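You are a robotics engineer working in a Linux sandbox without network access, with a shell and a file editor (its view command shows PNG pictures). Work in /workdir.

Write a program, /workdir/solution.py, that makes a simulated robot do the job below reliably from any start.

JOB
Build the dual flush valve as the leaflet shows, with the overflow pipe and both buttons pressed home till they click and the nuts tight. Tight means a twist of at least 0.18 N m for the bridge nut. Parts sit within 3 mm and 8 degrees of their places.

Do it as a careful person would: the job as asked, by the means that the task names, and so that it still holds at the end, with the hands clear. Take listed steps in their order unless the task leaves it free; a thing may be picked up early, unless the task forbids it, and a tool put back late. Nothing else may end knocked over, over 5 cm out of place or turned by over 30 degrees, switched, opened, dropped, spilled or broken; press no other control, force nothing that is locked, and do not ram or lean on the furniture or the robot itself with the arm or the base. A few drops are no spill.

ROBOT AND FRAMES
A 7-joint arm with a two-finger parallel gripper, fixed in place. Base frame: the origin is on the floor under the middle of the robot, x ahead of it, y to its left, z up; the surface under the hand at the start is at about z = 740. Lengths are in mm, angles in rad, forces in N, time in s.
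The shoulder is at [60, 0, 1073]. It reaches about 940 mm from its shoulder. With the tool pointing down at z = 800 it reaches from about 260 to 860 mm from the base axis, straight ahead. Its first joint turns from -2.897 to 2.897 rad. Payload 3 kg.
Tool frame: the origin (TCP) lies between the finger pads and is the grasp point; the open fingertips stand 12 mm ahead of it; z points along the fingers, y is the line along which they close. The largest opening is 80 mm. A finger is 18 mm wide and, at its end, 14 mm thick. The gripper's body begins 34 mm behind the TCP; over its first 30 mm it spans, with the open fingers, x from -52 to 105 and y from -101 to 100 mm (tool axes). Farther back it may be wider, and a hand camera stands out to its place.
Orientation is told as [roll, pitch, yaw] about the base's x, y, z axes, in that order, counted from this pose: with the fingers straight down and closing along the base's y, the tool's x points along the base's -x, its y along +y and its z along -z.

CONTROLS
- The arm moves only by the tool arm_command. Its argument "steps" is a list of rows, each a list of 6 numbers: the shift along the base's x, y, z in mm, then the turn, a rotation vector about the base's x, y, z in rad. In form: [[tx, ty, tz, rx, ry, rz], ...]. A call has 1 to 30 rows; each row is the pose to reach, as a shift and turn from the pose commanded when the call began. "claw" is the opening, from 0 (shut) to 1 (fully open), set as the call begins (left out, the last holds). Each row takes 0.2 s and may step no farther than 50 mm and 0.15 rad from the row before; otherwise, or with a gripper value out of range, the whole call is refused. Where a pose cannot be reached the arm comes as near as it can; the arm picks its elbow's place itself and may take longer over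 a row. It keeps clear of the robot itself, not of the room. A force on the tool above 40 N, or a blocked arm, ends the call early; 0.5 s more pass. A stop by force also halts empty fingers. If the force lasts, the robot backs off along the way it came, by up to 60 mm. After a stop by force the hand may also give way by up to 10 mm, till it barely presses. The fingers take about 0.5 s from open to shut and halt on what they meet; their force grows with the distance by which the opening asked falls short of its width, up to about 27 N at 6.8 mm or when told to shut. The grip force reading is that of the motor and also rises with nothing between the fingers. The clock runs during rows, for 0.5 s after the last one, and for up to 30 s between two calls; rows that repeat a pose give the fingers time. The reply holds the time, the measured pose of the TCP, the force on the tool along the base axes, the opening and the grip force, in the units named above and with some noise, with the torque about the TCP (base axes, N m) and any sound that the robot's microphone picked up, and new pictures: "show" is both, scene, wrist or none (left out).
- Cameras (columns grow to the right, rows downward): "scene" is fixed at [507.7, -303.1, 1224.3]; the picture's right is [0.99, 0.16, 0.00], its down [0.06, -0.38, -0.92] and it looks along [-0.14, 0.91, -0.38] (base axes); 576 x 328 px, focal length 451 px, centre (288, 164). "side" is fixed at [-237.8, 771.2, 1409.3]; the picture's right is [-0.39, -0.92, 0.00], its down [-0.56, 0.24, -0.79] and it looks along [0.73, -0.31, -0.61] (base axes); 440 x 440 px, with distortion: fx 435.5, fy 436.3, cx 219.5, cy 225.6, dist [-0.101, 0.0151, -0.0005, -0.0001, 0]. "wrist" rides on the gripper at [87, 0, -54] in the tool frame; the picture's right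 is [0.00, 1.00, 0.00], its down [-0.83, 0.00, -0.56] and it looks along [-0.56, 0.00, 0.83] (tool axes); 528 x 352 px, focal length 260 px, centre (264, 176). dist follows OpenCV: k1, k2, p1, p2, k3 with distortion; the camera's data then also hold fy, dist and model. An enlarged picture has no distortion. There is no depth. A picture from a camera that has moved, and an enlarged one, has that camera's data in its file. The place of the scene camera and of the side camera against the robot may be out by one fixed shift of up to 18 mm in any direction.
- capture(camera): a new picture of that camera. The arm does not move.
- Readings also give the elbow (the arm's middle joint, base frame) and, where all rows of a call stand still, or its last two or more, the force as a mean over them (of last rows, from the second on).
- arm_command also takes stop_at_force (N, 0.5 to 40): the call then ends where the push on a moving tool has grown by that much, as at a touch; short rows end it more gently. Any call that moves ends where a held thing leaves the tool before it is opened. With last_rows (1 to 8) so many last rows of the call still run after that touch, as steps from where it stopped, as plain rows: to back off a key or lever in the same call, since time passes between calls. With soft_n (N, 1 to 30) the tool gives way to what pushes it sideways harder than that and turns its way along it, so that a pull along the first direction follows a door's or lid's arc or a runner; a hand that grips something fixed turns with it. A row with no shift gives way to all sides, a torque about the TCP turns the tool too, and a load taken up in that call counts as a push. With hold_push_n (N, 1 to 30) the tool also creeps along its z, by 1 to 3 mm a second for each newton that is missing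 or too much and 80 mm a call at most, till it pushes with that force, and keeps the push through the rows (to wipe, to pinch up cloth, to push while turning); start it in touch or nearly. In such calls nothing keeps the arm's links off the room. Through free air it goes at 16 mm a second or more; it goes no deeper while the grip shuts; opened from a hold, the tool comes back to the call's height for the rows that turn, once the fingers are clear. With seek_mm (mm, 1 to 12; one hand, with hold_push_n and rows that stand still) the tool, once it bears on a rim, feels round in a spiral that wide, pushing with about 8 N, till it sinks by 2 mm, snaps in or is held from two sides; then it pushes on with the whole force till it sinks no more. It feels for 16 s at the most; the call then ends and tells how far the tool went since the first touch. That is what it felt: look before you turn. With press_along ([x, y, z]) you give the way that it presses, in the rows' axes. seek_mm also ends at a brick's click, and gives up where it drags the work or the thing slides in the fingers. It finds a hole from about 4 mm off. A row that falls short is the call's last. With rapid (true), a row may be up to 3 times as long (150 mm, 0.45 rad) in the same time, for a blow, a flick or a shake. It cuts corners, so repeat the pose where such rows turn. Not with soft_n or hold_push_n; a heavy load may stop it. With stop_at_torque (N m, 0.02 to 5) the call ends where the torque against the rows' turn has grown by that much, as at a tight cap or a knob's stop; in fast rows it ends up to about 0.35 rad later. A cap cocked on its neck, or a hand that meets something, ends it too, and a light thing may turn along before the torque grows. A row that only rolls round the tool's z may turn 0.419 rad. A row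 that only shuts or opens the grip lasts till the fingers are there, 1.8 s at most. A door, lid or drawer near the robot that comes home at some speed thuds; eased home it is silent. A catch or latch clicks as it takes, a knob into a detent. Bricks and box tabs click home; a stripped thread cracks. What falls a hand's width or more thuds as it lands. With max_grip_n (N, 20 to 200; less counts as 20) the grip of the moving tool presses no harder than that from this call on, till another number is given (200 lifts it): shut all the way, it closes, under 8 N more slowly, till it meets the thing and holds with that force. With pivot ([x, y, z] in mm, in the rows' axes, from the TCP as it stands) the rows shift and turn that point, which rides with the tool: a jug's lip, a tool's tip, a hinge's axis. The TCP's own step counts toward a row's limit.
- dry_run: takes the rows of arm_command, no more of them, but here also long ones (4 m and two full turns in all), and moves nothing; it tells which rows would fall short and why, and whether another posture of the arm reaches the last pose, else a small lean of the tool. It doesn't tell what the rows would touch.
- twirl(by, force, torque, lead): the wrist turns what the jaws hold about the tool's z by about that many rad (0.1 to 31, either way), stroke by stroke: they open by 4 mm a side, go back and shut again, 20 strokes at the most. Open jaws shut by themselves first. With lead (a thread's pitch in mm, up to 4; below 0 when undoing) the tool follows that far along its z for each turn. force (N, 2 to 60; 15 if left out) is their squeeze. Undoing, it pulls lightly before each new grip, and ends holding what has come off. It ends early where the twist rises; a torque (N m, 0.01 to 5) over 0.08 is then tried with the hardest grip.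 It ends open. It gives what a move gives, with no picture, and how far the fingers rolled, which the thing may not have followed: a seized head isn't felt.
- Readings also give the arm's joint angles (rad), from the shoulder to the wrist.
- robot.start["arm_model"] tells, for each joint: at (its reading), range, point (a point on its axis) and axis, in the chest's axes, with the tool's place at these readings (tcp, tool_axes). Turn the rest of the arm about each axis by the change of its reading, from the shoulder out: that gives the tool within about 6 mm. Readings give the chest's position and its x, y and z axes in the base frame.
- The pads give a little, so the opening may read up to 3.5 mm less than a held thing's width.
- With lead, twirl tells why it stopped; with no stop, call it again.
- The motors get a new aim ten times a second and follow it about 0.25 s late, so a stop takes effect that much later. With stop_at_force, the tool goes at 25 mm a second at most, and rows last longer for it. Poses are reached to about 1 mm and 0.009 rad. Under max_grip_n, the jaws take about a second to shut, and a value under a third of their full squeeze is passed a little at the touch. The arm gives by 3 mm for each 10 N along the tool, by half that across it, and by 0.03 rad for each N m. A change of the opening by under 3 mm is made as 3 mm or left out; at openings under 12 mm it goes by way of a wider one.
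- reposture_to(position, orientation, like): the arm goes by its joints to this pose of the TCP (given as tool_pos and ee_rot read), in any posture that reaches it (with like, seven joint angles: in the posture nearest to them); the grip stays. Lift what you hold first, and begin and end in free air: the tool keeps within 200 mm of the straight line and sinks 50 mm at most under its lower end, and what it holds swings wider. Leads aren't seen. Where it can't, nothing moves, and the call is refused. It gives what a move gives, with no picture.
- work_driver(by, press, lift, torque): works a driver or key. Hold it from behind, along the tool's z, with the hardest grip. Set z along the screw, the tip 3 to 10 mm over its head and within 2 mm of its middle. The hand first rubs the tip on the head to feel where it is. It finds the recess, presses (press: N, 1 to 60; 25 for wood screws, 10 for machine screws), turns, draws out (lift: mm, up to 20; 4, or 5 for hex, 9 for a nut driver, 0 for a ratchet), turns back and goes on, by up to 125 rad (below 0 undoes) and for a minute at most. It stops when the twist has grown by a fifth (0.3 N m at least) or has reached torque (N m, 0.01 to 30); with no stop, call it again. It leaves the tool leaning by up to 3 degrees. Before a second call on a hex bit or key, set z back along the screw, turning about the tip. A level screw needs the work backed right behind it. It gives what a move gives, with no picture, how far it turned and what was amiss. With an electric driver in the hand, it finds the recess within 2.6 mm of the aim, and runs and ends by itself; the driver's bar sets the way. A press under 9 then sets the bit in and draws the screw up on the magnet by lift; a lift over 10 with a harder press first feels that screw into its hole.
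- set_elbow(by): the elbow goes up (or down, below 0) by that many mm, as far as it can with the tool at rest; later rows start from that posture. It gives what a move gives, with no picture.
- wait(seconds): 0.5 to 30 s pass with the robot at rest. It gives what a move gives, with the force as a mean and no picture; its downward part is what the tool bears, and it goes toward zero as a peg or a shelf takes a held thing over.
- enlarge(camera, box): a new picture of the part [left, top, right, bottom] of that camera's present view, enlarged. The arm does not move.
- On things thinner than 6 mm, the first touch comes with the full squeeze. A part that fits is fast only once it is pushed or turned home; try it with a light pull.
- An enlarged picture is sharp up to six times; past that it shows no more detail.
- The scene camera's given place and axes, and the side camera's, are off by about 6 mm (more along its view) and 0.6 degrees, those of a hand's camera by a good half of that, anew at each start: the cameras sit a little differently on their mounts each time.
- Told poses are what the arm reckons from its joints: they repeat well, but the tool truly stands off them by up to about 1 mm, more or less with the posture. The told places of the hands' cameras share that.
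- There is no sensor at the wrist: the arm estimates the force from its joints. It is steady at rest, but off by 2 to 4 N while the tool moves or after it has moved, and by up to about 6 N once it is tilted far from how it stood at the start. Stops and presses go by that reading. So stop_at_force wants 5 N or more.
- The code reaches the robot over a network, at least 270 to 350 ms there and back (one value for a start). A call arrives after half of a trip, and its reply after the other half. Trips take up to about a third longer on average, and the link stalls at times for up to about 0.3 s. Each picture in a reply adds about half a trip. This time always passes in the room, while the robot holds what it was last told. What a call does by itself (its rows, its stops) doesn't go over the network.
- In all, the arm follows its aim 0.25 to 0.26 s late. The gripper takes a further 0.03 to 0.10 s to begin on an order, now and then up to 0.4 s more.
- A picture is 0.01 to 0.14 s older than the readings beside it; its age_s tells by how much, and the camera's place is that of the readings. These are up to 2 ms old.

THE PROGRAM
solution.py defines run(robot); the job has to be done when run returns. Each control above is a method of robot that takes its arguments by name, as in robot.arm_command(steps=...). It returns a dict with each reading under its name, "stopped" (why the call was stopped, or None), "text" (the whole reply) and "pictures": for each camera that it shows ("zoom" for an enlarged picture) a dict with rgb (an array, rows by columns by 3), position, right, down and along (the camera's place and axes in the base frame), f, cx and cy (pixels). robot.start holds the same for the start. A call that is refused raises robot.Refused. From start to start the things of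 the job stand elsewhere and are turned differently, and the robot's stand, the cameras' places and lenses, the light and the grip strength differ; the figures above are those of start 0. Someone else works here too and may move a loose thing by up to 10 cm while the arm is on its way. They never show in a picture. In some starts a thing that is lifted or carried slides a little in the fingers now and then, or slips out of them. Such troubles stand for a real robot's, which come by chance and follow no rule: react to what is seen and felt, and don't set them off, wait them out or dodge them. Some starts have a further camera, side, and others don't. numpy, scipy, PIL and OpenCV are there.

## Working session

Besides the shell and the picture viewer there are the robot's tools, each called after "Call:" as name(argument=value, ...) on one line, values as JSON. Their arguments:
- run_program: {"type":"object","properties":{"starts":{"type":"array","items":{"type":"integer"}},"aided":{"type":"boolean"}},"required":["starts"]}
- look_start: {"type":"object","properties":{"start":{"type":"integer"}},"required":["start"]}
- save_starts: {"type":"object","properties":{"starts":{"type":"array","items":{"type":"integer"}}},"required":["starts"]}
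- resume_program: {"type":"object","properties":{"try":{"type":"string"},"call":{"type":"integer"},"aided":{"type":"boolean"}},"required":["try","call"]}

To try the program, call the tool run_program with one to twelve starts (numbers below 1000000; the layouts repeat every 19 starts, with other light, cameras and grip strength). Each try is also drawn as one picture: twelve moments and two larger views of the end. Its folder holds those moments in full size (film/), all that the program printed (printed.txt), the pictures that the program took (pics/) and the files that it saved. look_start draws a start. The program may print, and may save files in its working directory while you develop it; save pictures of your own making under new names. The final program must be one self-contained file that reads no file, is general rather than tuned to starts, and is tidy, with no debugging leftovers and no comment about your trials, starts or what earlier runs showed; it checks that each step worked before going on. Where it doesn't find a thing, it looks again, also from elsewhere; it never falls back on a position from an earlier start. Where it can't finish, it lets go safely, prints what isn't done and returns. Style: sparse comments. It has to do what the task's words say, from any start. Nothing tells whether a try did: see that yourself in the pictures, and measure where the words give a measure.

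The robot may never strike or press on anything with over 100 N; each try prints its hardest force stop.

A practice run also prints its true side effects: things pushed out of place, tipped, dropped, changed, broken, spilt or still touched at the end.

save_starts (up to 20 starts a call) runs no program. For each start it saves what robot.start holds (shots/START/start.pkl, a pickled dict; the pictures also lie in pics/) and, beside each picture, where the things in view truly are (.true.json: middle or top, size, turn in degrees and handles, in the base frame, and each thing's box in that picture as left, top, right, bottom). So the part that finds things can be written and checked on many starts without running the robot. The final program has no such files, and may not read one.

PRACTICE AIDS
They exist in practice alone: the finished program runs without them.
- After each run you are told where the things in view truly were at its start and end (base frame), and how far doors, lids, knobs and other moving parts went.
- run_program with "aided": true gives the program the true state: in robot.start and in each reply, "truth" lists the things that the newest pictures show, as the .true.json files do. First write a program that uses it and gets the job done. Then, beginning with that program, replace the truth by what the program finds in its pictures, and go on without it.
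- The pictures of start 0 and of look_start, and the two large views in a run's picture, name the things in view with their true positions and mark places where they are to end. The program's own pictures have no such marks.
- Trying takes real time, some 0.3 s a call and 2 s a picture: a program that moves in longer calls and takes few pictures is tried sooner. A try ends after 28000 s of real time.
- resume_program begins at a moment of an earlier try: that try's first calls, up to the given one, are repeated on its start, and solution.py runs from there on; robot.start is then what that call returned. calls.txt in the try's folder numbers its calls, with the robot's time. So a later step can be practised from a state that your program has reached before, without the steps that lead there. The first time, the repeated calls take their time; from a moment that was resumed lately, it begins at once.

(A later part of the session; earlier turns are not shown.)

Call:
run_program(starts=[0,1,2,3,4,5,6,7,8,9], aided=true)

```text
start 0: the program ran to its end; ended at 135 s after 97 calls; force stops 0; side effects: none; picture: runs/008_start0/film.png
truly, at the start (base frame, mm): flush seal middle [402.0, 699.0, 761.0], turned -45.0 degrees; lift tube middle [356.0, 759.0, 789.0], turned -45.0 degrees; ballast ring middle [289.0, 626.0, 754.0], turned 140.0 degrees; large float middle [202.0, 603.0, 762.0], turned -135.0 degrees; small float middle [302.0, 712.0, 759.0], turned 77.0 degrees; valve bridge middle [494.0, 330.0, 755.0], turned -77.0 degrees; green push rod middle [633.0, 421.0, 777.0], turned -177.0 degrees; blue push rod middle [739.0, 500.0, 748.0], turned 65.0 degrees; overflow pipe middle [260.0, 748.0, 801.0], turned -45.0 degrees;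 bridge nut middle [569.0, 505.0, 756.0], turned -126.0 degrees; small flush button middle [353.0, 576.0, 756.0], turned -78.0 degrees; bridge nut middle [646.0, 338.0, 756.0], turned 24.0 degrees; large flush button middle [486.0, 454.0, 756.0], turned -136.0 degrees; flush valve board middle [441.0, 540.0, 758.0], turned -45.0 degrees; flush valve stand middle [488.0, 587.0, 831.0], turned -45.0 degrees
truly, at the end (base frame, mm): flush seal middle [402.0, 699.0, 761.0], turned -45.0 degrees; lift tube middle [356.0, 759.0, 789.0], turned -45.0 degrees; ballast ring middle [289.0, 626.0, 754.0], turned 140.0 degrees; large float middle [202.0, 603.0, 762.0], turned -135.0 degrees; small float middle [302.0, 712.0, 759.0], turned 77.0 degrees; valve bridge middle [494.0, 330.0, 755.0], turned -77.0 degrees; green push rod middle [633.0, 421.0, 777.0], turned -177.0 degrees; blue push rod middle [739.0, 500.0, 748.0], turned 65.0 degrees; overflow pipe middle [260.0, 748.0, 801.0], turned -45.0 degrees; bridge nut middle [569.0, 505.0, 756.0], turned -126.0 degrees; small flush button middle [353.0, 576.0, 756.0], turned -78.0 degrees; bridge nut middle [646.0, 338.0, 756.0], turned 24.0 degrees; large flush button middle [486.0, 454.0, 756.0], turned -136.0 degrees; flush valve board middle [441.0, 540.0, 758.0], turned -45.0 degrees; flush valve stand middle [488.0, 587.0, 831.0], turned -45.0 degrees; small red t-shirt middle [130.0, 888.0, 774.0], its own corners (two of the hem, then the upper outer ends) [[161.0, 873.0, 753.0], [147.0, 896.0, 745.0], [150.0, 990.0, 745.0], [78.0, 798.0, 746.0]], the middle of its top edge [87.0, 907.0, 746.0], 21% lying open
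unreach (array([ 1.19923684,  0.87517785,  0.        ,  0.86922259, -0.02211225,
        1.04873709, -2.54556773]), np.float64(705.024661986467))

start 1: the program ran to its end; ended at 136 s after 97 calls; force stops 0; side effects: none; picture: runs/008_start1/film.png
truly, at the start (base frame, mm): flush seal middle [190.0, 699.0, 761.0], turned -45.0 degrees; lift tube middle [201.0, 848.0, 756.0], turned 130.0 degrees; ballast ring middle [104.0, 650.0, 754.0], turned -76.0 degrees; large float middle [120.0, 479.0, 762.0], turned 74.0 degrees; small float middle [-9.0, 568.0, 757.0], turned -157.0 degrees; valve bridge middle [281.0, 322.0, 755.0], turned 126.0 degrees; green push rod middle [478.0, 363.0, 777.0], turned 139.0 degrees; blue push rod middle [209.0, 764.0, 768.0], turned -52.0 degrees; overflow pipe middle [48.0, 748.0, 801.0], turned -45.0 degrees; bridge nut middle [275.0, 452.0, 756.0], turned 158.0 degrees; small flush button middle [436.0, 551.0, 751.0], turned -35.0 degrees; bridge nut middle [61.0, 519.0, 756.0], turned -120.0 degrees; large flush button middle [514.0, 412.0, 756.0], turned -132.0 degrees; flush valve board middle [228.0, 540.0, 758.0], turned -45.0 degrees; flush valve stand middle [276.0, 587.0, 831.0], turned -45.0 degrees
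truly, at the end (base frame, mm): flush seal middle [190.0, 699.0, 761.0], turned -45.0 degrees; lift tube middle [201.0, 848.0, 756.0], turned 130.0 degrees; ballast ring middle [104.0, 650.0, 754.0], turned -76.0 degrees; large float middle [120.0, 479.0, 762.0], turned 74.0 degrees; small float middle [-9.0, 568.0, 757.0], turned -157.0 degrees; valve bridge middle [281.0, 322.0, 755.0], turned 126.0 degrees; green push rod middle [478.0, 363.0, 777.0], turned 139.0 degrees; blue push rod middle [209.0, 764.0, 768.0], turned -52.0 degrees; overflow pipe middle [48.0, 748.0, 801.0], turned -45.0 degrees; bridge nut middle [275.0, 452.0, 756.0], turned 158.0 degrees; small flush button middle [436.0, 551.0, 751.0], turned -35.0 degrees; bridge nut middle [61.0, 519.0, 756.0], turned -120.0 degrees; large flush button middle [514.0, 412.0, 756.0], turned -132.0 degrees; flush valve board middle [228.0, 540.0, 758.0], turned -45.0 degrees; flush valve stand middle [276.0, 587.0, 831.0], turned -45.0 degrees; small red t-shirt middle [-82.0, 888.0, 774.0], its own corners (two of the hem, then the upper outer ends) [[-52.0, 873.0, 753.0], [-65.0, 896.0, 745.0], [-63.0, 990.0, 745.0], [-134.0, 798.0, 746.0]], the middle of its top edge [-125.0, 907.0, 746.0], 21% lying open
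!! 55 None row 8 (row 8: the arm would meet the robot's body; short by 40.0 mm and 0.052 rad)
!! 57 None row 1 (row 1: the arm would meet the robot's body; short by 40.0 mm and 0.122 rad)
!! 59 None row 7 (row 7: joint 1 at its end (1 is at the shoulder); short by 10.0 mm and 0.017 rad)

start 2: the program ran to its end; ended at 135 s after 97 calls; force stops 0; side effects: none; picture: runs/008_start2/film.png
truly, at the start (base frame, mm): flush seal middle [437.0, 663.0, 761.0], turned -45.0 degrees; lift tube middle [395.0, 751.0, 789.0], turned -110.0 degrees; ballast ring middle [570.0, 378.0, 754.0], turned 96.0 degrees; large float middle [234.0, 614.0, 762.0], turned 106.0 degrees; small float middle [359.0, 621.0, 759.0], turned -45.0 degrees; valve bridge middle [460.0, 342.0, 755.0], turned -51.0 degrees; green push rod middle [636.0, 332.0, 777.0], turned -17.0 degrees; blue push rod middle [474.0, 449.0, 777.0], turned 153.0 degrees; overflow pipe middle [296.0, 713.0, 801.0], turned -45.0 degrees; bridge nut middle [369.0, 513.0, 756.0], turned -5.0 degrees; small flush button middle [631.0, 484.0, 756.0], turned 145.0 degrees; bridge nut middle [509.0, 251.0, 754.0], turned -50.0 degrees; large flush button middle [658.0, 528.0, 754.0], turned -28.0 degrees
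truly, at the end (base frame, mm): flush seal middle [437.0, 663.0, 761.0], turned -45.0 degrees; lift tube middle [395.0, 751.0, 789.0], turned -110.0 degrees; ballast ring middle [570.0, 378.0, 754.0], turned 96.0 degrees; large float middle [234.0, 614.0, 762.0], turned 106.0 degrees; small float middle [359.0, 621.0, 759.0], turned -45.0 degrees; valve bridge middle [460.0, 342.0, 755.0], turned -51.0 degrees; green push rod middle [636.0, 332.0, 777.0], turned -17.0 degrees; blue push rod middle [474.0, 449.0, 777.0], turned 153.0 degrees; overflow pipe middle [296.0, 713.0, 801.0], turned -45.0 degrees; bridge nut middle [369.0, 513.0, 756.0], turned -5.0 degrees; small flush button middle [631.0, 484.0, 756.0], turned 145.0 degrees; bridge nut middle [509.0, 251.0, 754.0], turned -50.0 degrees; large flush button middle [658.0, 528.0, 754.0], turned -28.0 degrees; flush valve board middle [476.0, 504.0, 758.0], turned -45.0 degrees; flush valve stand middle [523.0, 552.0, 831.0], turned -45.0 degrees; small red t-shirt middle [165.0, 852.0, 774.0], its own corners (two of the hem, then the upper outer ends) [[196.0, 838.0, 753.0], [182.0, 861.0, 745.0], [185.0, 955.0, 745.0], [114.0, 762.0, 746.0]], the middle of its top edge [122.0, 871.0, 746.0], 21% lying open

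start 3: the program ran to its end; ended at 135 s after 97 calls; force stops 0; side effects: none; picture: runs/008_start3/film.png
truly, at the start (base frame, mm): flush seal middle [472.0, 628.0, 761.0], turned -45.0 degrees; lift tube middle [535.0, 385.0, 789.0], turned 50.0 degrees; ballast ring middle [307.0, 499.0, 754.0], turned 170.0 degrees; large float middle [329.0, 573.0, 762.0], turned 51.0 degrees; small float middle [418.0, 713.0, 759.0], turned 32.0 degrees; valve bridge middle [590.0, 276.0, 755.0], turned 138.0 degrees; green push rod middle [386.0, 417.0, 777.0], turned -101.0 degrees; blue push rod middle [663.0, 284.0, 777.0], turned -169.0 degrees; overflow pipe middle [331.0, 677.0, 801.0], turned -45.0 degrees; bridge nut middle [746.0, 422.0, 756.0], turned -178.0 degrees; small flush button middle [342.0, 447.0, 756.0], turned 72.0 degrees; bridge nut middle [407.0, 511.0, 756.0], turned 115.0 degrees; large flush button middle [745.0, 337.0, 756.0], turned 169.0 degrees
truly, at the end (base frame, mm): flush seal middle [472.0, 628.0, 761.0], turned -45.0 degrees; lift tube middle [535.0, 385.0, 789.0], turned 50.0 degrees; ballast ring middle [307.0, 499.0, 754.0], turned 170.0 degrees; large float middle [329.0, 573.0, 762.0], turned 51.0 degrees; small float middle [418.0, 713.0, 759.0], turned 32.0 degrees; valve bridge middle [590.0, 276.0, 755.0], turned 138.0 degrees; green push rod middle [386.0, 417.0, 777.0], turned -101.0 degrees; blue push rod middle [663.0, 284.0, 777.0], turned -169.0 degrees; overflow pipe middle [331.0, 677.0, 801.0], turned -45.0 degrees; bridge nut middle [746.0, 422.0, 756.0], turned -178.0 degrees; small flush button middle [342.0, 447.0, 756.0], turned 72.0 degrees; bridge nut middle [407.0, 511.0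, 756.0], turned 115.0 degrees; large flush button middle [745.0, 337.0, 756.0], turned 169.0 degrees; small red t-shirt middle [201.0, 817.0, 774.0], its own corners (two of the hem, then the upper outer ends) [[231.0, 802.0, 753.0], [218.0, 825.0, 745.0], [220.0, 919.0, 745.0], [149.0, 727.0, 746.0]], the middle of its top edge [158.0, 836.0, 746.0], 21% lying open; flush valve stand middle [559.0, 516.0, 831.0], turned -45.0 degrees; dry washing basket middle [200.0, 815.0, 765.0], turned -45.0 degrees

start 4: the program ran to its end; ended at 134 s after 97 calls; force stops 0; side effects: none; picture: runs/008_start4/film.png
truly, at the start (base frame, mm): flush seal middle [437.0, 593.0, 761.0], turned -45.0 degrees; lift tube middle [299.0, 414.0, 789.0], turned 130.0 degrees; ballast ring middle [389.0, 669.0, 754.0], turned 160.0 degrees; large float middle [250.0, 540.0, 762.0], turned -45.0 degrees; small float middle [405.0, 422.0, 759.0], turned 33.0 degrees; valve bridge middle [530.0, 252.0, 755.0], turned 127.0 degrees; green push rod middle [596.0, 373.0, 777.0], turned -3.0 degrees; blue push rod middle [680.0, 467.0, 749.0], turned 131.0 degrees; overflow pipe middle [296.0, 642.0, 801.0], turned -45.0 degrees; bridge nut middle [577.0, 146.0, 756.0], turned -129.0 degrees; small flush button middle [641.0, 220.0, 756.0], turned 14.0 degrees; bridge nut middle [470.0, 399.0, 756.0], turned -137.0 degrees; large flush button middle [686.0, 245.0, 756.0], turned 28.0 degrees; flush valve board middle [476.0, 433.0, 758.0], turned -45.0 degrees; flush valve stand middle [523.0, 481.0, 831.0], turned -45.0 degrees
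truly, at the end (base frame, mm): flush seal middle [437.0, 593.0, 761.0], turned -45.0 degrees; lift tube middle [299.0, 414.0, 789.0], turned 130.0 degrees; ballast ring middle [389.0, 669.0, 754.0], turned 160.0 degrees; large float middle [250.0, 540.0, 762.0], turned -45.0 degrees; small float middle [405.0, 422.0, 759.0], turned 33.0 degrees; valve bridge middle [530.0, 252.0, 755.0], turned 127.0 degrees; green push rod middle [596.0, 373.0, 777.0], turned -3.0 degrees; blue push rod middle [680.0, 467.0, 749.0], turned 131.0 degrees; overflow pipe middle [296.0, 642.0, 801.0], turned -45.0 degrees; bridge nut middle [577.0, 146.0, 756.0], turned -129.0 degrees; small flush button middle [641.0, 220.0, 756.0], turned 14.0 degrees; bridge nut middle [470.0, 399.0, 756.0], turned -137.0 degrees; large flush button middle [686.0, 245.0, 756.0], turned 28.0 degrees; flush valve board middle [476.0, 433.0, 758.0], turned -45.0 degrees; flush valve stand middle [523.0, 481.0, 831.0], turned -45.0 degrees; small red t-shirt middle [165.0, 781.0, 774.0], its own corners (two of the hem, then the upper outer ends) [[196.0, 767.0, 753.0], [182.0, 790.0, 745.0], [185.0, 884.0, 745.0], [114.0, 692.0, 746.0]], the middle of its top edge [122.0, 801.0, 746.0], 21% lying open

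start 5: the program ran to its end; ended at 139 s after 97 calls; force stops 0; side effects: none; picture: runs/008_start5/film.png
truly, at the start (base frame, mm): flush seal middle [472.0, 557.0, 761.0], turned -45.0 degrees; lift tube middle [396.0, 591.0, 789.0], turned -171.0 degrees; ballast ring middle [267.0, 480.0, 754.0], turned 148.0 degrees; large float middle [393.0, 321.0, 762.0], turned -104.0 degrees; small float middle [321.0, 382.0, 757.0], turned -88.0 degrees; valve bridge middle [578.0, 197.0, 755.0], turned -45.0 degrees; green push rod middle [542.0, 623.0, 748.0], turned 142.0 degrees; blue push rod middle [745.0, 216.0, 777.0], turned -168.0 degrees; overflow pipe middle [331.0, 607.0, 801.0], turned -45.0 degrees; bridge nut middle [585.0, 281.0, 756.0], turned -45.0 degrees; small flush button middle [448.0, 493.0, 756.0], turned 106.0 degrees; bridge nut middle [644.0, 330.0, 756.0], turned -120.0 degrees; large flush button middle [769.0, 265.0, 756.0], turned -126.0 degrees
truly, at the end (base frame, mm): flush seal middle [472.0, 557.0, 761.0], turned -45.0 degrees; lift tube middle [396.0, 591.0, 789.0], turned -171.0 degrees; ballast ring middle [267.0, 480.0, 754.0], turned 148.0 degrees; large float middle [393.0, 321.0, 762.0], turned -104.0 degrees; small float middle [321.0, 382.0, 757.0], turned -88.0 degrees; valve bridge middle [578.0, 197.0, 755.0], turned -45.0 degrees; green push rod middle [542.0, 623.0, 748.0], turned 142.0 degrees; blue push rod middle [745.0, 216.0, 777.0], turned -168.0 degrees; overflow pipe middle [331.0, 607.0, 801.0], turned -45.0 degrees; bridge nut middle [585.0, 281.0, 756.0], turned -45.0 degrees; small flush button middle [448.0, 493.0, 756.0], turned 106.0 degrees; bridge nut middle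 [644.0, 330.0, 756.0], turned -120.0 degrees; large flush button middle [769.0, 265.0, 756.0], turned -126.0 degrees; flush valve board middle [511.0, 398.0, 758.0], turned -45.0 degrees; flush valve stand middle [559.0, 445.0, 831.0], turned -45.0 degrees; small red t-shirt middle [201.0, 746.0, 774.0], its own corners (two of the hem, then the upper outer ends) [[231.0, 732.0, 753.0], [218.0, 755.0, 745.0], [220.0, 848.0, 745.0], [149.0, 656.0, 746.0]], the middle of its top edge [158.0, 765.0, 746.0], 21% lying open

start 6: the program ran to its end; ended at 136 s after 97 calls; force stops 0; side effects: none; picture: runs/008_start6/film.png
truly, at the start (base frame, mm): flush seal middle [402.0, 699.0, 761.0], turned -45.0 degrees; lift tube middle [367.0, 779.0, 789.0], turned -91.0 degrees; ballast ring middle [374.0, 544.0, 754.0], turned 113.0 degrees; large float middle [193.0, 602.0, 762.0], turned -166.0 degrees; small float middle [293.0, 666.0, 759.0], turned 30.0 degrees; valve bridge middle [453.0, 370.0, 755.0], turned 131.0 degrees; green push rod middle [504.0, 285.0, 777.0], turned 139.0 degrees; blue push rod middle [347.0, 436.0, 777.0], turned 49.0 degrees; overflow pipe middle [260.0, 748.0, 801.0], turned -45.0 degrees; bridge nut middle [711.0, 384.0, 756.0], turned -159.0 degrees; small flush button middle [605.0, 337.0, 756.0], turned 159.0 degrees; bridge nut middle [669.0, 419.0, 756.0], turned -116.0 degrees; large flush button middle [603.0, 457.0, 756.0], turned 50.0 degrees; flush valve board middle [441.0, 540.0, 758.0], turned -45.0 degrees; flush valve stand middle [488.0, 587.0, 831.0], turned -45.0 degrees; apricot towel middle [747.0, 201.0, 759.0], its own corners [[622.0, 203.0, 747.0], [755.0, 77.0, 747.0], [871.0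, 211.0, 792.0], [754.0, 338.0, 747.0]], 30% lying open
truly, at the end (base frame, mm): flush seal middle [402.0, 699.0, 761.0], turned -45.0 degrees; lift tube middle [367.0, 779.0, 789.0], turned -91.0 degrees; ballast ring middle [374.0, 544.0, 754.0], turned 113.0 degrees; large float middle [193.0, 602.0, 762.0], turned -166.0 degrees; small float middle [293.0, 666.0, 759.0], turned 30.0 degrees; valve bridge middle [453.0, 370.0, 755.0], turned 131.0 degrees; green push rod middle [504.0, 285.0, 777.0], turned 139.0 degrees; blue push rod middle [347.0, 436.0, 777.0], turned 49.0 degrees; overflow pipe middle [260.0, 748.0, 801.0], turned -45.0 degrees; bridge nut middle [711.0, 384.0, 756.0], turned -159.0 degrees; small flush button middle [605.0, 337.0, 756.0], turned 159.0 degrees; bridge nut middle [669.0, 419.0, 756.0], turned -116.0 degrees; large flush button middle [603.0, 457.0, 756.0], turned 50.0 degrees; flush valve board middle [441.0, 540.0, 758.0], turned -45.0 degrees; flush valve stand middle [488.0, 587.0, 831.0], turned -45.0 degrees; small red t-shirt middle [130.0, 888.0, 774.0], its own corners (two of the hem, then the upper outer ends) [[161.0, 873.0, 753.0], [147.0, 896.0, 745.0], [150.0, 990.0, 745.0], [78.0, 798.0, 746.0]], the middle of its top edge [87.0, 907.0, 746.0], 21% lying open
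unreach (array([ 1.19923684,  0.87517785,  0.        ,  0.86922259, -0.02211225,
        1.04873709, -2.54556773]), np.float64(705.024661986467))

start 7: the program ran to its end; ended at 138 s after 97 calls; force stops 0; side effects: none; picture: runs/008_start7/film.png
truly, at the start (base frame, mm): flush seal middle [728.0, 160.0, 761.0], turned -90.0 degrees; lift tube middle [718.0, 244.0, 789.0], turned 83.0 degrees; ballast ring middle [517.0, 203.0, 754.0], turned 135.0 degrees; large float middle [560.0, 70.0, 762.0], turned -133.0 degrees; small float middle [636.0, 145.0, 759.0], turned 104.0 degrees; valve bridge middle [548.0, -170.0, 755.0], turned -90.0 degrees; green push rod middle [497.0, -81.0, 768.0], turned -176.0 degrees; blue push rod middle [627.0, -95.0, 777.0], turned -73.0 degrees; overflow pipe middle [663.0, 295.0, 801.0], turned -90.0 degrees; bridge nut middle [665.0, -294.0, 756.0], turned 101.0 degrees; small flush button middle [602.0, -168.0, 756.0], turned -70.0 degrees; bridge nut middle [662.0, -172.0, 756.0], turned -113.0 degrees; large flush button middle [496.0, -249.0, 753.0], turned 126.0 degrees; flush valve board middle [643.0, 20.0, 758.0], turned -90.0 degrees; flush valve stand middle [710.0, 20.0, 831.0], turned -90.0 degrees
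truly, at the end (base frame, mm): flush seal middle [728.0, 160.0, 761.0], turned -90.0 degrees; lift tube middle [718.0, 244.0, 789.0], turned 83.0 degrees; ballast ring middle [517.0, 203.0, 754.0], turned 135.0 degrees; large float middle [560.0, 70.0, 762.0], turned -133.0 degrees; small float middle [636.0, 145.0, 759.0], turned 104.0 degrees; valve bridge middle [548.0, -170.0, 755.0], turned -90.0 degrees; green push rod middle [497.0, -81.0, 768.0], turned -176.0 degrees; blue push rod middle [627.0, -95.0, 777.0], turned -73.0 degrees; overflow pipe middle [663.0, 295.0, 801.0], turned -90.0 degrees; bridge nut middle [665.0, -294.0, 756.0], turned 101.0 degrees; small flush button middle [602.0, -168.0, 756.0], turned -70.0 degrees; bridge nut middle [662.0, -172.0, 756.0], turned -113.0 degrees; large flush button middle [496.0, -249.0, 753.0], turned 126.0 degrees; small red t-shirt middle [670.0, 486.0, 774.0], its own corners (two of the hem, then the upper outer ends) [[681.0, 454.0, 753.0], [688.0, 480.0, 745.0], [756.0, 544.0, 745.0], [570.0, 459.0, 746.0]], the middle of its top edge [653.0, 530.0, 746.0], 21% lying open; flush valve stand middle [710.0, 20.0, 831.0], turned -90.0 degrees; dry washing basket middle [668.0, 485.0, 765.0], turned -90.0 degrees

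start 8: the program ran to its end; ended at 136 s after 97 calls; force stops 0; side effects: none; picture: runs/008_start8/film.png
truly, at the start (base frame, mm): flush seal middle [331.0, 628.0, 761.0], turned -45.0 degrees; lift tube middle [252.0, 693.0, 789.0], turned 158.0 degrees; ballast ring middle [257.0, 500.0, 754.0], turned 138.0 degrees; large float middle [190.0, 583.0, 762.0], turned -69.0 degrees; small float middle [238.0, 429.0, 759.0], turned -155.0 degrees; valve bridge middle [388.0, 333.0, 755.0], turned -48.0 degrees; green push rod middle [557.0, 453.0, 777.0], turned -28.0 degrees; blue push rod middle [629.0, 293.0, 777.0], turned -34.0 degrees; overflow pipe middle [190.0, 677.0, 801.0], turned -45.0 degrees; bridge nut middle [298.0, 558.0, 756.0], turned 77.0 degrees; small flush button middle [399.0, 399.0, 756.0], turned -153.0 degrees; bridge nut middle [511.0, 271.0, 756.0], turned 137.0 degrees; large flush button middle [453.0, 363.0, 756.0], turned -9.0 degrees; apricot towel middle [676.0, 130.0, 759.0], its own corners [[551.0, 133.0, 747.0], [684.0, 6.0, 747.0], [800.0, 140.0, 792.0], [683.0, 268.0, 747.0]], 30% lying open; towel basket middle [681.0, 136.0, 757.0], turned -45.0 degrees; flush valve board middle [370.0, 469.0, 758.0], turned -45.0 degrees
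truly, at the end (base frame, mm): flush seal middle [331.0, 628.0, 761.0], turned -45.0 degrees; lift tube middle [252.0, 693.0, 789.0], turned 158.0 degrees; ballast ring middle [257.0, 500.0, 754.0], turned 138.0 degrees; large float middle [190.0, 583.0, 762.0], turned -69.0 degrees; small float middle [238.0, 429.0, 759.0], turned -155.0 degrees; valve bridge middle [388.0, 333.0, 755.0], turned -48.0 degrees; green push rod middle [557.0, 453.0, 777.0], turned -28.0 degrees; blue push rod middle [629.0, 293.0, 777.0], turned -34.0 degrees; overflow pipe middle [190.0, 677.0, 801.0], turned -45.0 degrees; bridge nut middle [298.0, 558.0, 756.0], turned 77.0 degrees; small flush button middle [399.0, 399.0, 756.0], turned -153.0 degrees; bridge nut middle [511.0, 271.0, 756.0], turned 137.0 degrees; large flush button middle [453.0, 363.0, 756.0], turned -9.0 degrees; small red t-shirt middle [59.0, 817.0, 774.0], its own corners (two of the hem, then the upper outer ends) [[90.0, 802.0, 753.0], [76.0, 825.0, 745.0], [79.0, 919.0, 745.0], [8.0, 727.0, 746.0]], the middle of its top edge [16.0, 836.0, 746.0], 21% lying open; flush valve stand middle [417.0, 516.0, 831.0], turned -45.0 degrees; dry washing basket middle [59.0, 815.0, 765.0], turned -45.0 degrees

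start 9: the program ran to its end; ended at 136 s after 97 calls; force stops 0; side effects: none; picture: runs/008_start9/film.png
truly, at the start (base frame, mm): flush seal middle [437.0, 663.0, 761.0], turned -45.0 degrees; lift tube middle [409.0, 764.0, 789.0], turned -7.0 degrees; ballast ring middle [366.0, 561.0, 754.0], turned 70.0 degrees; large float middle [287.0, 639.0, 762.0], turned -144.0 degrees; small float middle [161.0, 615.0, 758.0], turned -64.0 degrees; valve bridge middle [543.0, 303.0, 755.0], turned -45.0 degrees; green push rod middle [643.0, 497.0, 777.0], turned -11.0 degrees; blue push rod middle [387.0, 477.0, 777.0], turned 139.0 degrees; overflow pipe middle [296.0, 713.0, 801.0], turned -45.0 degrees; bridge nut middle [505.0, 267.0, 752.0], turned -56.0 degrees; small flush button middle [337.0, 496.0, 756.0], turned 125.0 degrees; bridge nut middle [646.0, 305.0, 756.0], turned 71.0 degrees; large flush button middle [581.0, 356.0, 756.0], turned -112.0 degrees
truly, at the end (base frame, mm): flush seal middle [437.0, 663.0, 761.0], turned -45.0 degrees; lift tube middle [409.0, 764.0, 789.0], turned -7.0 degrees; ballast ring middle [366.0, 561.0, 754.0], turned 70.0 degrees; large float middle [287.0, 639.0, 762.0], turned -144.0 degrees; small float middle [161.0, 615.0, 758.0], turned -64.0 degrees; valve bridge middle [543.0, 303.0, 755.0], turned -45.0 degrees; green push rod middle [643.0, 497.0, 777.0], turned -11.0 degrees; blue push rod middle [387.0, 477.0, 777.0], turned 139.0 degrees; overflow pipe middle [296.0, 713.0, 801.0], turned -45.0 degrees; bridge nut middle [505.0, 267.0, 752.0], turned -56.0 degrees; small flush button middle [337.0, 496.0, 756.0], turned 125.0 degrees; bridge nut middle [646.0, 305.0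, 756.0], turned 71.0 degrees; large flush button middle [581.0, 356.0, 756.0], turned -112.0 degrees; small red t-shirt middle [165.0, 852.0, 774.0], its own corners (two of the hem, then the upper outer ends) [[196.0, 838.0, 753.0], [182.0, 861.0, 745.0], [185.0, 955.0, 745.0], [114.0, 762.0, 746.0]], the middle of its top edge [122.0, 871.0, 746.0], 21% lying open; flush valve board middle [476.0, 504.0, 758.0], turned -45.0 degrees; dry washing basket middle [165.0, 851.0, 765.0], turned -45.0 degrees
```

Call:
run_program(starts=[10,11,12,13,14,15,16,17,18], aided=true)

```text
start 10: the program ran to its end; ended at 131 s after 97 calls; force stops 0; side effects: none; picture: runs/009_start10/film.png
truly, at the start (base frame, mm): flush seal middle [366.0, 663.0, 761.0], turned -45.0 degrees; lift tube middle [320.0, 723.0, 789.0], turned -45.0 degrees; ballast ring middle [360.0, 480.0, 754.0], turned -21.0 degrees; large float middle [135.0, 586.0, 762.0], turned 64.0 degrees; small float middle [215.0, 509.0, 759.0], turned 87.0 degrees; valve bridge middle [405.0, 343.0, 755.0], turned 106.0 degrees; green push rod middle [575.0, 286.0, 777.0], turned 97.0 degrees; blue push rod middle [285.0, 532.0, 777.0], turned 24.0 degrees; overflow pipe middle [225.0, 713.0, 801.0], turned -45.0 degrees; bridge nut middle [680.0, 360.0, 756.0], turned 165.0 degrees; small flush button middle [408.0, 453.0, 756.0], turned -38.0 degrees; bridge nut middle [624.0, 340.0, 756.0], turned 72.0 degrees; large flush button middle [484.0, 407.0, 756.0], turned -29.0 degrees; apricot towel middle [711.0, 166.0, 759.0], its own corners [[587.0, 168.0, 747.0], [720.0, 42.0, 747.0], [836.0, 176.0, 792.0], [718.0, 303.0, 747.0]], 30% lying open; towel basket middle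 [716.0, 172.0, 757.0], turned -45.0 degrees; flush valve board middle [405.0, 504.0, 758.0], turned -45.0 degrees
truly, at the end (base frame, mm): flush seal middle [366.0, 663.0, 761.0], turned -45.0 degrees; lift tube middle [320.0, 723.0, 789.0], turned -45.0 degrees; ballast ring middle [360.0, 480.0, 754.0], turned -21.0 degrees; large float middle [135.0, 586.0, 762.0], turned 64.0 degrees; small float middle [215.0, 509.0, 759.0], turned 87.0 degrees; valve bridge middle [405.0, 343.0, 755.0], turned 106.0 degrees; green push rod middle [575.0, 286.0, 777.0], turned 97.0 degrees; blue push rod middle [285.0, 532.0, 777.0], turned 24.0 degrees; overflow pipe middle [225.0, 713.0, 801.0], turned -45.0 degrees; bridge nut middle [680.0, 360.0, 756.0], turned 165.0 degrees; small flush button middle [408.0, 453.0, 756.0], turned -38.0 degrees; bridge nut middle [624.0, 340.0, 756.0], turned 72.0 degrees; large flush button middle [484.0, 407.0, 756.0], turned -29.0 degrees; flush valve board middle [405.0, 504.0, 758.0], turned -45.0 degrees; flush valve stand middle [453.0, 552.0, 831.0], turned -45.0 degrees; small red t-shirt middle [95.0, 852.0, 774.0], its own corners (two of the hem, then the upper outer ends) [[125.0, 838.0, 753.0], [112.0, 861.0, 745.0], [114.0, 955.0, 745.0], [43.0, 762.0, 746.0]], the middle of its top edge [52.0, 871.0, 746.0], 21% lying open

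start 11: the program ran to its end; ended at 139 s after 97 calls; force stops 0; side effects: none; picture: runs/009_start11/film.png
truly, at the start (base frame, mm): flush seal middle [402.0, 699.0, 761.0], turned -45.0 degrees; lift tube middle [269.0, 664.0, 789.0], turned -44.0 degrees; ballast ring middle [341.0, 614.0, 754.0], turned -50.0 degrees; large float middle [343.0, 514.0, 762.0], turned -175.0 degrees; small float middle [168.0, 605.0, 757.0], turned 14.0 degrees; valve bridge middle [467.0, 377.0, 755.0], turned 133.0 degrees; green push rod middle [612.0, 315.0, 777.0], turned -141.0 degrees; blue push rod middle [512.0, 412.0, 777.0], turned 11.0 degrees; overflow pipe middle [260.0, 748.0, 801.0], turned -45.0 degrees; bridge nut middle [464.0, 725.0, 752.0], turned -75.0 degrees; small flush button middle [623.0, 377.0, 756.0], turned -15.0 degrees; bridge nut middle [633.0, 542.0, 756.0], turned 48.0 degrees; large flush button middle [711.0, 442.0, 756.0], turned -45.0 degrees; flush valve board middle [441.0, 540.0, 758.0], turned -45.0 degrees; flush valve stand middle [488.0, 587.0, 831.0], turned -45.0 degrees
truly, at the end (base frame, mm): flush seal middle [402.0, 699.0, 761.0], turned -45.0 degrees; lift tube middle [269.0, 664.0, 789.0], turned -44.0 degrees; ballast ring middle [341.0, 614.0, 754.0], turned -50.0 degrees; large float middle [343.0, 514.0, 762.0], turned -175.0 degrees; small float middle [168.0, 605.0, 757.0], turned 14.0 degrees; valve bridge middle [467.0, 377.0, 755.0], turned 133.0 degrees; green push rod middle [612.0, 315.0, 777.0], turned -141.0 degrees; blue push rod middle [512.0, 412.0, 777.0], turned 11.0 degrees; overflow pipe middle [260.0, 748.0, 801.0], turned -45.0 degrees; bridge nut middle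 [464.0, 725.0, 752.0], turned -75.0 degrees; small flush button middle [623.0, 377.0, 756.0], turned -15.0 degrees; bridge nut middle [633.0, 542.0, 756.0], turned 48.0 degrees; large flush button middle [711.0, 442.0, 756.0], turned -45.0 degrees; flush valve board middle [441.0, 540.0, 758.0], turned -45.0 degrees; flush valve stand middle [488.0, 587.0, 831.0], turned -45.0 degrees; small red t-shirt middle [130.0, 888.0, 774.0], its own corners (two of the hem, then the upper outer ends) [[161.0, 873.0, 753.0], [147.0, 896.0, 745.0], [150.0, 990.0, 745.0], [78.0, 798.0, 746.0]], the middle of its top edge [87.0, 907.0, 746.0], 21% lying open
unreach (array([ 1.19923684,  0.87517785,  0.        ,  0.86922259, -0.02211225,
        1.04873709, -2.54556773]), np.float64(705.024661986467))

start 12: the program ran to its end; ended at 134 s after 97 calls; force stops 0; side effects: none; picture: runs/009_start12/film.png
truly, at the start (base frame, mm): flush seal middle [366.0, 663.0, 761.0], turned -45.0 degrees; lift tube middle [296.0, 697.0, 789.0], turned 52.0 degrees; ballast ring middle [89.0, 614.0, 753.0], turned 105.0 degrees; large float middle [202.0, 602.0, 762.0], turned -56.0 degrees; small float middle [240.0, 474.0, 759.0], turned -152.0 degrees; valve bridge middle [472.0, 303.0, 755.0], turned -45.0 degrees; green push rod middle [655.0, 464.0, 768.0], turned -37.0 degrees; blue push rod middle [346.0, 612.0, 777.0], turned 70.0 degrees; overflow pipe middle [225.0, 713.0, 801.0], turned -45.0 degrees; bridge nut middle [391.0, 309.0, 752.0], turned -42.0 degrees; small flush button middle [564.0, 375.0, 756.0], turned 130.0 degrees; bridge nut middle [342.0, 490.0, 756.0], turned 45.0 degrees; large flush button middle [407.0, 433.0, 756.0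], turned -5.0 degrees; flush valve board middle [405.0, 504.0, 758.0], turned -45.0 degrees; flush valve stand middle [453.0, 552.0, 831.0], turned -45.0 degrees; apricot towel middle [711.0, 166.0, 759.0], its own corners [[587.0, 168.0, 747.0], [720.0, 42.0, 747.0], [836.0, 176.0, 792.0], [718.0, 303.0, 747.0]], 30% lying open
truly, at the end (base frame, mm): flush seal middle [366.0, 663.0, 761.0], turned -45.0 degrees; lift tube middle [296.0, 697.0, 789.0], turned 52.0 degrees; ballast ring middle [89.0, 614.0, 753.0], turned 105.0 degrees; large float middle [202.0, 602.0, 762.0], turned -56.0 degrees; small float middle [240.0, 474.0, 759.0], turned -152.0 degrees; valve bridge middle [472.0, 303.0, 755.0], turned -45.0 degrees; green push rod middle [655.0, 464.0, 768.0], turned -37.0 degrees; blue push rod middle [346.0, 612.0, 777.0], turned 70.0 degrees; overflow pipe middle [225.0, 713.0, 801.0], turned -45.0 degrees; bridge nut middle [391.0, 309.0, 752.0], turned -42.0 degrees; small flush button middle [564.0, 375.0, 756.0], turned 130.0 degrees; bridge nut middle [342.0, 490.0, 756.0], turned 45.0 degrees; large flush button middle [407.0, 433.0, 756.0], turned -5.0 degrees; flush valve board middle [405.0, 504.0, 758.0], turned -45.0 degrees; small red t-shirt middle [95.0, 852.0, 774.0], its own corners (two of the hem, then the upper outer ends) [[125.0, 838.0, 753.0], [112.0, 861.0, 745.0], [114.0, 955.0, 745.0], [43.0, 762.0, 746.0]], the middle of its top edge [52.0, 871.0, 746.0], 21% lying open; dry washing basket middle [94.0, 851.0, 765.0], turned -45.0 degrees

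start 13: the program ran to its end; ended at 129 s after 97 calls; force stops 0; side effects: none; picture: runs/009_start13/film.png
truly, at the start (base frame, mm): flush seal middle [331.0, 699.0, 761.0], turned -45.0 degrees; lift tube middle [216.0, 691.0, 789.0], turned 74.0 degrees; ballast ring middle [141.0, 560.0, 752.0], turned 59.0 degrees; large float middle [240.0, 504.0, 762.0], turned 95.0 degrees; small float middle [267.0, 623.0, 759.0], turned 21.0 degrees; valve bridge middle [397.0, 367.0, 755.0], turned 116.0 degrees; green push rod middle [380.0, 494.0, 777.0], turned -30.0 degrees; blue push rod middle [470.0, 426.0, 777.0], turned -97.0 degrees; overflow pipe middle [190.0, 748.0, 801.0], turned -45.0 degrees; bridge nut middle [604.0, 337.0, 756.0], turned -173.0 degrees; small flush button middle [641.0, 397.0, 756.0], turned 178.0 degrees; bridge nut middle [641.0, 465.0, 756.0], turned 1.0 degrees; large flush button middle [528.0, 380.0, 756.0], turned 167.0 degrees
truly, at the end (base frame, mm): flush seal middle [331.0, 699.0, 761.0], turned -45.0 degrees; lift tube middle [216.0, 691.0, 789.0], turned 74.0 degrees; ballast ring middle [141.0, 560.0, 752.0], turned 59.0 degrees; large float middle [240.0, 504.0, 762.0], turned 95.0 degrees; small float middle [267.0, 623.0, 759.0], turned 21.0 degrees; valve bridge middle [397.0, 367.0, 755.0], turned 116.0 degrees; green push rod middle [380.0, 494.0, 777.0], turned -30.0 degrees; blue push rod middle [470.0, 426.0, 777.0], turned -97.0 degrees; overflow pipe middle [190.0, 748.0, 801.0], turned -45.0 degrees; bridge nut middle [604.0, 337.0, 756.0], turned -173.0 degrees; small flush button middle [641.0, 397.0, 756.0], turned 178.0 degrees; bridge nut middle [641.0, 465.0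, 756.0], turned 1.0 degrees; large flush button middle [528.0, 380.0, 756.0], turned 167.0 degrees; flush valve board middle [370.0, 540.0, 758.0], turned -45.0 degrees; flush valve stand middle [417.0, 587.0, 831.0], turned -45.0 degrees; small red t-shirt middle [59.0, 888.0, 774.0], its own corners (two of the hem, then the upper outer ends) [[90.0, 873.0, 753.0], [76.0, 896.0, 745.0], [79.0, 990.0, 745.0], [8.0, 798.0, 746.0]], the middle of its top edge [16.0, 907.0, 746.0], 21% lying open

start 14: the program ran to its end; ended at 128 s after 97 calls; force stops 0; side effects: none; picture: runs/009_start14/film.png
truly, at the start (base frame, mm): flush seal middle [437.0, 593.0, 761.0], turned -45.0 degrees; lift tube middle [331.0, 505.0, 789.0], turned -156.0 degrees; ballast ring middle [278.0, 463.0, 754.0], turned -14.0 degrees; large float middle [238.0, 529.0, 762.0], turned 81.0 degrees; small float middle [329.0, 388.0, 759.0], turned -66.0 degrees; valve bridge middle [535.0, 199.0, 755.0], turned -43.0 degrees; green push rod middle [753.0, 269.0, 777.0], turned 89.0 degrees; blue push rod middle [737.0, 305.0, 777.0], turned 156.0 degrees; overflow pipe middle [296.0, 642.0, 801.0], turned -45.0 degrees; bridge nut middle [609.0, 367.0, 756.0], turned -125.0 degrees; small flush button middle [427.0, 423.0, 756.0], turned -71.0 degrees; bridge nut middle [633.0, 284.0, 756.0], turned -102.0 degrees; large flush button middle [697.0, 248.0, 756.0], turned -121.0 degrees; apricot towel middle [782.0, 95.0, 759.0], its own corners [[657.0, 97.0, 747.0], [790.0, -29.0, 747.0], [906.0, 105.0, 792.0], [789.0, 232.0, 747.0]], 30% lying open; towel basket middle [787.0, 101.0, 757.0], turned -45.0 degrees
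truly, at the end (base frame, mm): flush seal middle [437.0, 593.0, 761.0], turned -45.0 degrees; lift tube middle [331.0, 505.0, 789.0], turned -156.0 degrees; ballast ring middle [278.0, 463.0, 754.0], turned -14.0 degrees; large float middle [238.0, 529.0, 762.0], turned 81.0 degrees; small float middle [329.0, 388.0, 759.0], turned -66.0 degrees; valve bridge middle [535.0, 199.0, 755.0], turned -43.0 degrees; green push rod middle [753.0, 269.0, 777.0], turned 89.0 degrees; blue push rod middle [737.0, 305.0, 777.0], turned 156.0 degrees; overflow pipe middle [296.0, 642.0, 801.0], turned -45.0 degrees; bridge nut middle [609.0, 367.0, 756.0], turned -125.0 degrees; small flush button middle [427.0, 423.0, 756.0], turned -71.0 degrees; bridge nut middle [633.0, 284.0, 756.0], turned -102.0 degrees; large flush button middle [697.0, 248.0, 756.0], turned -121.0 degrees; flush valve board middle [476.0, 433.0, 758.0], turned -45.0 degrees; flush valve stand middle [523.0, 481.0, 831.0], turned -45.0 degrees; small red t-shirt middle [165.0, 781.0, 774.0], its own corners (two of the hem, then the upper outer ends) [[196.0, 767.0, 753.0], [182.0, 790.0, 745.0], [185.0, 884.0, 745.0], [114.0, 692.0, 746.0]], the middle of its top edge [122.0, 801.0, 746.0], 21% lying open

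start 15: the program ran to its end; ended at 145 s after 97 calls; force stops 0; side effects: none; picture: runs/009_start15/film.png
truly, at the start (base frame, mm): flush seal middle [402.0, 628.0, 761.0], turned -45.0 degrees; lift tube middle [337.0, 663.0, 789.0], turned 102.0 degrees; ballast ring middle [320.0, 455.0, 754.0], turned -122.0 degrees; large float middle [242.0, 600.0, 762.0], turned -169.0 degrees; small float middle [330.0, 535.0, 759.0], turned -57.0 degrees; valve bridge middle [508.0, 267.0, 755.0], turned -45.0 degrees; green push rod middle [659.0, 431.0, 777.0], turned -18.0 degrees; blue push rod middle [476.0, 381.0, 777.0], turned -71.0 degrees; overflow pipe middle [260.0, 677.0, 801.0], turned -45.0 degrees; bridge nut middle [392.0, 310.0, 753.0], turned 129.0 degrees; small flush button middle [694.0, 284.0, 756.0], turned -58.0 degrees; bridge nut middle [578.0, 445.0, 756.0], turned 9.0 degrees; large flush button middle [390.0, 444.0, 756.0], turned -65.0 degrees; flush valve board middle [441.0, 469.0, 758.0], turned -45.0 degrees; flush valve stand middle [488.0, 516.0, 831.0], turned -45.0 degrees
truly, at the end (base frame, mm): flush seal middle [402.0, 628.0, 761.0], turned -45.0 degrees; lift tube middle [337.0, 663.0, 789.0], turned 102.0 degrees; ballast ring middle [320.0, 455.0, 754.0], turned -122.0 degrees; large float middle [242.0, 600.0, 762.0], turned -169.0 degrees; small float middle [330.0, 535.0, 759.0], turned -57.0 degrees; valve bridge middle [508.0, 267.0, 755.0], turned -45.0 degrees; green push rod middle [659.0, 431.0, 777.0], turned -18.0 degrees; blue push rod middle [476.0, 381.0, 777.0], turned -71.0 degrees; overflow pipe middle [260.0, 677.0, 801.0], turned -45.0 degrees; bridge nut middle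 [392.0, 310.0, 753.0], turned 129.0 degrees; small flush button middle [694.0, 284.0, 756.0], turned -58.0 degrees; bridge nut middle [578.0, 445.0, 756.0], turned 9.0 degrees; large flush button middle [390.0, 444.0, 756.0], turned -65.0 degrees; small red t-shirt middle [130.0, 817.0, 774.0], its own corners (two of the hem, then the upper outer ends) [[161.0, 802.0, 753.0], [147.0, 825.0, 745.0], [150.0, 919.0, 745.0], [78.0, 727.0, 746.0]], the middle of its top edge [87.0, 836.0, 746.0], 21% lying open; flush valve stand middle [488.0, 516.0, 831.0], turned -45.0 degrees; dry washing basket middle [129.0, 815.0, 765.0], turned -45.0 degrees

start 16: the program ran to its end; ended at 132 s after 97 calls; force stops 0; side effects: none; picture: runs/009_start16/film.png
truly, at the start (base frame, mm): flush seal middle [366.0, 522.0, 761.0], turned -45.0 degrees; lift tube middle [318.0, 389.0, 789.0], turned 114.0 degrees; ballast ring middle [267.0, 439.0, 754.0], turned -160.0 degrees; large float middle [147.0, 443.0, 762.0], turned -161.0 degrees; small float middle [236.0, 503.0, 759.0], turned -81.0 degrees; valve bridge middle [458.0, 160.0, 755.0], turned 121.0 degrees; green push rod middle [342.0, 462.0, 777.0], turned 22.0 degrees; blue push rod middle [688.0, 228.0, 777.0], turned -79.0 degrees; overflow pipe middle [225.0, 571.0, 801.0], turned -45.0 degrees; bridge nut middle [644.0, 336.0, 749.0], turned -25.0 degrees; small flush button middle [366.0, 359.0, 756.0], turned -11.0 degrees; bridge nut middle [598.0, 142.0, 756.0], turned 43.0 degrees; large flush button middle [614.0, 197.0, 756.0], turned 137.0 degrees; flush valve stand middle [453.0, 410.0, 831.0], turned -45.0 degrees; flush valve board middle [405.0, 363.0, 758.0],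 turned -45.0 degrees; flush valve leaflet middle [645.0, 533.0, 873.0], turned -43.0 degrees
truly, at the end (base frame, mm): flush seal middle [366.0, 522.0, 761.0], turned -45.0 degrees; lift tube middle [318.0, 389.0, 789.0], turned 114.0 degrees; ballast ring middle [267.0, 439.0, 754.0], turned -160.0 degrees; large float middle [147.0, 443.0, 762.0], turned -161.0 degrees; small float middle [236.0, 503.0, 759.0], turned -81.0 degrees; valve bridge middle [458.0, 160.0, 755.0], turned 121.0 degrees; green push rod middle [342.0, 462.0, 777.0], turned 22.0 degrees; blue push rod middle [688.0, 228.0, 777.0], turned -79.0 degrees; overflow pipe middle [225.0, 571.0, 801.0], turned -45.0 degrees; bridge nut middle [644.0, 336.0, 749.0], turned -25.0 degrees; small flush button middle [366.0, 359.0, 756.0], turned -11.0 degrees; bridge nut middle [598.0, 142.0, 756.0], turned 43.0 degrees; large flush button middle [614.0, 197.0, 756.0], turned 137.0 degrees; flush valve board middle [405.0, 363.0, 758.0], turned -45.0 degrees; flush valve stand middle [453.0, 410.0, 831.0], turned -45.0 degrees; small red t-shirt middle [95.0, 711.0, 774.0], its own corners (two of the hem, then the upper outer ends) [[125.0, 696.0, 753.0], [112.0, 719.0, 745.0], [114.0, 813.0, 745.0], [43.0, 621.0, 746.0]], the middle of its top edge [52.0, 730.0, 746.0], 21% lying open

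start 17: the program ran to its end; ended at 129 s after 97 calls; force stops 0; side effects: none; picture: runs/009_start17/film.png
truly, at the start (base frame, mm): flush seal middle [296.0, 663.0, 761.0], turned -45.0 degrees; lift tube middle [194.0, 644.0, 789.0], turned 40.0 degrees; ballast ring middle [230.0, 715.0, 754.0], turned -67.0 degrees; large float middle [88.0, 590.0, 762.0], turned 63.0 degrees; small float middle [243.0, 485.0, 759.0], turned -23.0 degrees; valve bridge middle [402.0, 303.0, 755.0], turned -45.0 degrees; green push rod middle [571.0, 321.0, 777.0], turned 122.0 degrees; blue push rod middle [578.0, 403.0, 777.0], turned 59.0 degrees; overflow pipe middle [154.0, 713.0, 801.0], turned -45.0 degrees; bridge nut middle [630.0, 420.0, 749.0], turned -24.0 degrees; small flush button middle [359.0, 424.0, 756.0], turned -50.0 degrees; bridge nut middle [149.0, 501.0, 756.0], turned 94.0 degrees; large flush button middle [494.0, 291.0, 756.0], turned 147.0 degrees; apricot towel middle [641.0, 166.0, 759.0], its own corners [[516.0, 168.0, 747.0], [649.0, 42.0, 747.0], [765.0, 176.0, 792.0], [648.0, 303.0, 747.0]], 30% lying open; towel basket middle [646.0, 172.0, 757.0], turned -45.0 degrees
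truly, at the end (base frame, mm): flush seal middle [296.0, 663.0, 761.0], turned -45.0 degrees; lift tube middle [194.0, 644.0, 789.0], turned 40.0 degrees; ballast ring middle [230.0, 715.0, 754.0], turned -67.0 degrees; large float middle [88.0, 590.0, 762.0], turned 63.0 degrees; small float middle [243.0, 485.0, 759.0], turned -23.0 degrees; valve bridge middle [402.0, 303.0, 755.0], turned -45.0 degrees; green push rod middle [571.0, 321.0, 777.0], turned 122.0 degrees; blue push rod middle [578.0, 403.0, 777.0], turned 59.0 degrees; overflow pipe middle [154.0, 713.0, 801.0], turned -45.0 degrees; bridge nut middle [630.0, 420.0, 749.0], turned -24.0 degrees; small flush button middle [359.0, 424.0, 756.0], turned -50.0 degrees; bridge nut middle [149.0, 501.0, 756.0], turned 94.0 degrees; large flush button middle [494.0, 291.0, 756.0], turned 147.0 degrees; flush valve board middle [334.0, 504.0, 758.0], turned -45.0 degrees; flush valve stand middle [382.0, 552.0, 831.0], turned -45.0 degrees; small red t-shirt middle [24.0, 852.0, 774.0], its own corners (two of the hem, then the upper outer ends) [[54.0, 838.0, 753.0], [41.0, 861.0, 745.0], [43.0, 955.0, 745.0], [-28.0, 762.0, 746.0]], the middle of its top edge [-19.0, 871.0, 746.0], 21% lying open

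start 18: the program ran to its end; ended at 138 s after 97 calls; force stops 0; side effects: none; picture: runs/009_start18/film.png
truly, at the start (base frame, mm): flush seal middle [296.0, 663.0, 761.0], turned -45.0 degrees; lift tube middle [85.0, 595.0, 789.0], turned -54.0 degrees; ballast ring middle [232.0, 482.0, 754.0], turned 142.0 degrees; large float middle [136.0, 653.0, 762.0], turned 134.0 degrees; small float middle [166.0, 507.0, 759.0], turned -101.0 degrees; valve bridge middle [402.0, 303.0, 755.0], turned -45.0 degrees; green push rod middle [473.0, 491.0, 777.0], turned -121.0 degrees; blue push rod middle [360.0, 431.0, 777.0], turned -97.0 degrees; overflow pipe middle [154.0, 713.0, 801.0], turned -45.0 degrees; bridge nut middle [526.0, 525.0, 750.0], turned 56.0 degrees; small flush button middle [636.0, 414.0, 751.0], turned -61.0 degrees; bridge nut middle [486.0, 332.0, 756.0], turned 70.0 degrees; large flush button middle [502.0, 399.0, 756.0], turned -72.0 degrees
truly, at the end (base frame, mm): flush seal middle [296.0, 663.0, 761.0], turned -45.0 degrees; lift tube middle [85.0, 595.0, 789.0], turned -54.0 degrees; ballast ring middle [232.0, 482.0, 754.0], turned 142.0 degrees; large float middle [136.0, 653.0, 762.0], turned 134.0 degrees; small float middle [166.0, 507.0, 759.0], turned -101.0 degrees; valve bridge middle [402.0, 303.0, 755.0], turned -45.0 degrees; green push rod middle [473.0, 491.0, 777.0], turned -121.0 degrees; blue push rod middle [360.0, 431.0, 777.0], turned -97.0 degrees; overflow pipe middle [154.0, 713.0, 801.0], turned -45.0 degrees; bridge nut middle [526.0, 525.0, 750.0], turned 56.0 degrees; small flush button middle [636.0, 414.0, 751.0], turned -61.0 degrees; bridge nut middle [486.0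, 332.0, 756.0], turned 70.0 degrees; large flush button middle [502.0, 399.0, 756.0], turned -72.0 degrees; flush valve board middle [334.0, 504.0, 758.0], turned -45.0 degrees; flush valve stand middle [382.0, 552.0, 831.0], turned -45.0 degrees; small red t-shirt middle [24.0, 852.0, 774.0], its own corners (two of the hem, then the upper outer ends) [[54.0, 838.0, 753.0], [41.0, 861.0, 745.0], [43.0, 955.0, 745.0], [-28.0, 762.0, 746.0]], the middle of its top edge [-19.0, 871.0, 746.0], 21% lying open
```

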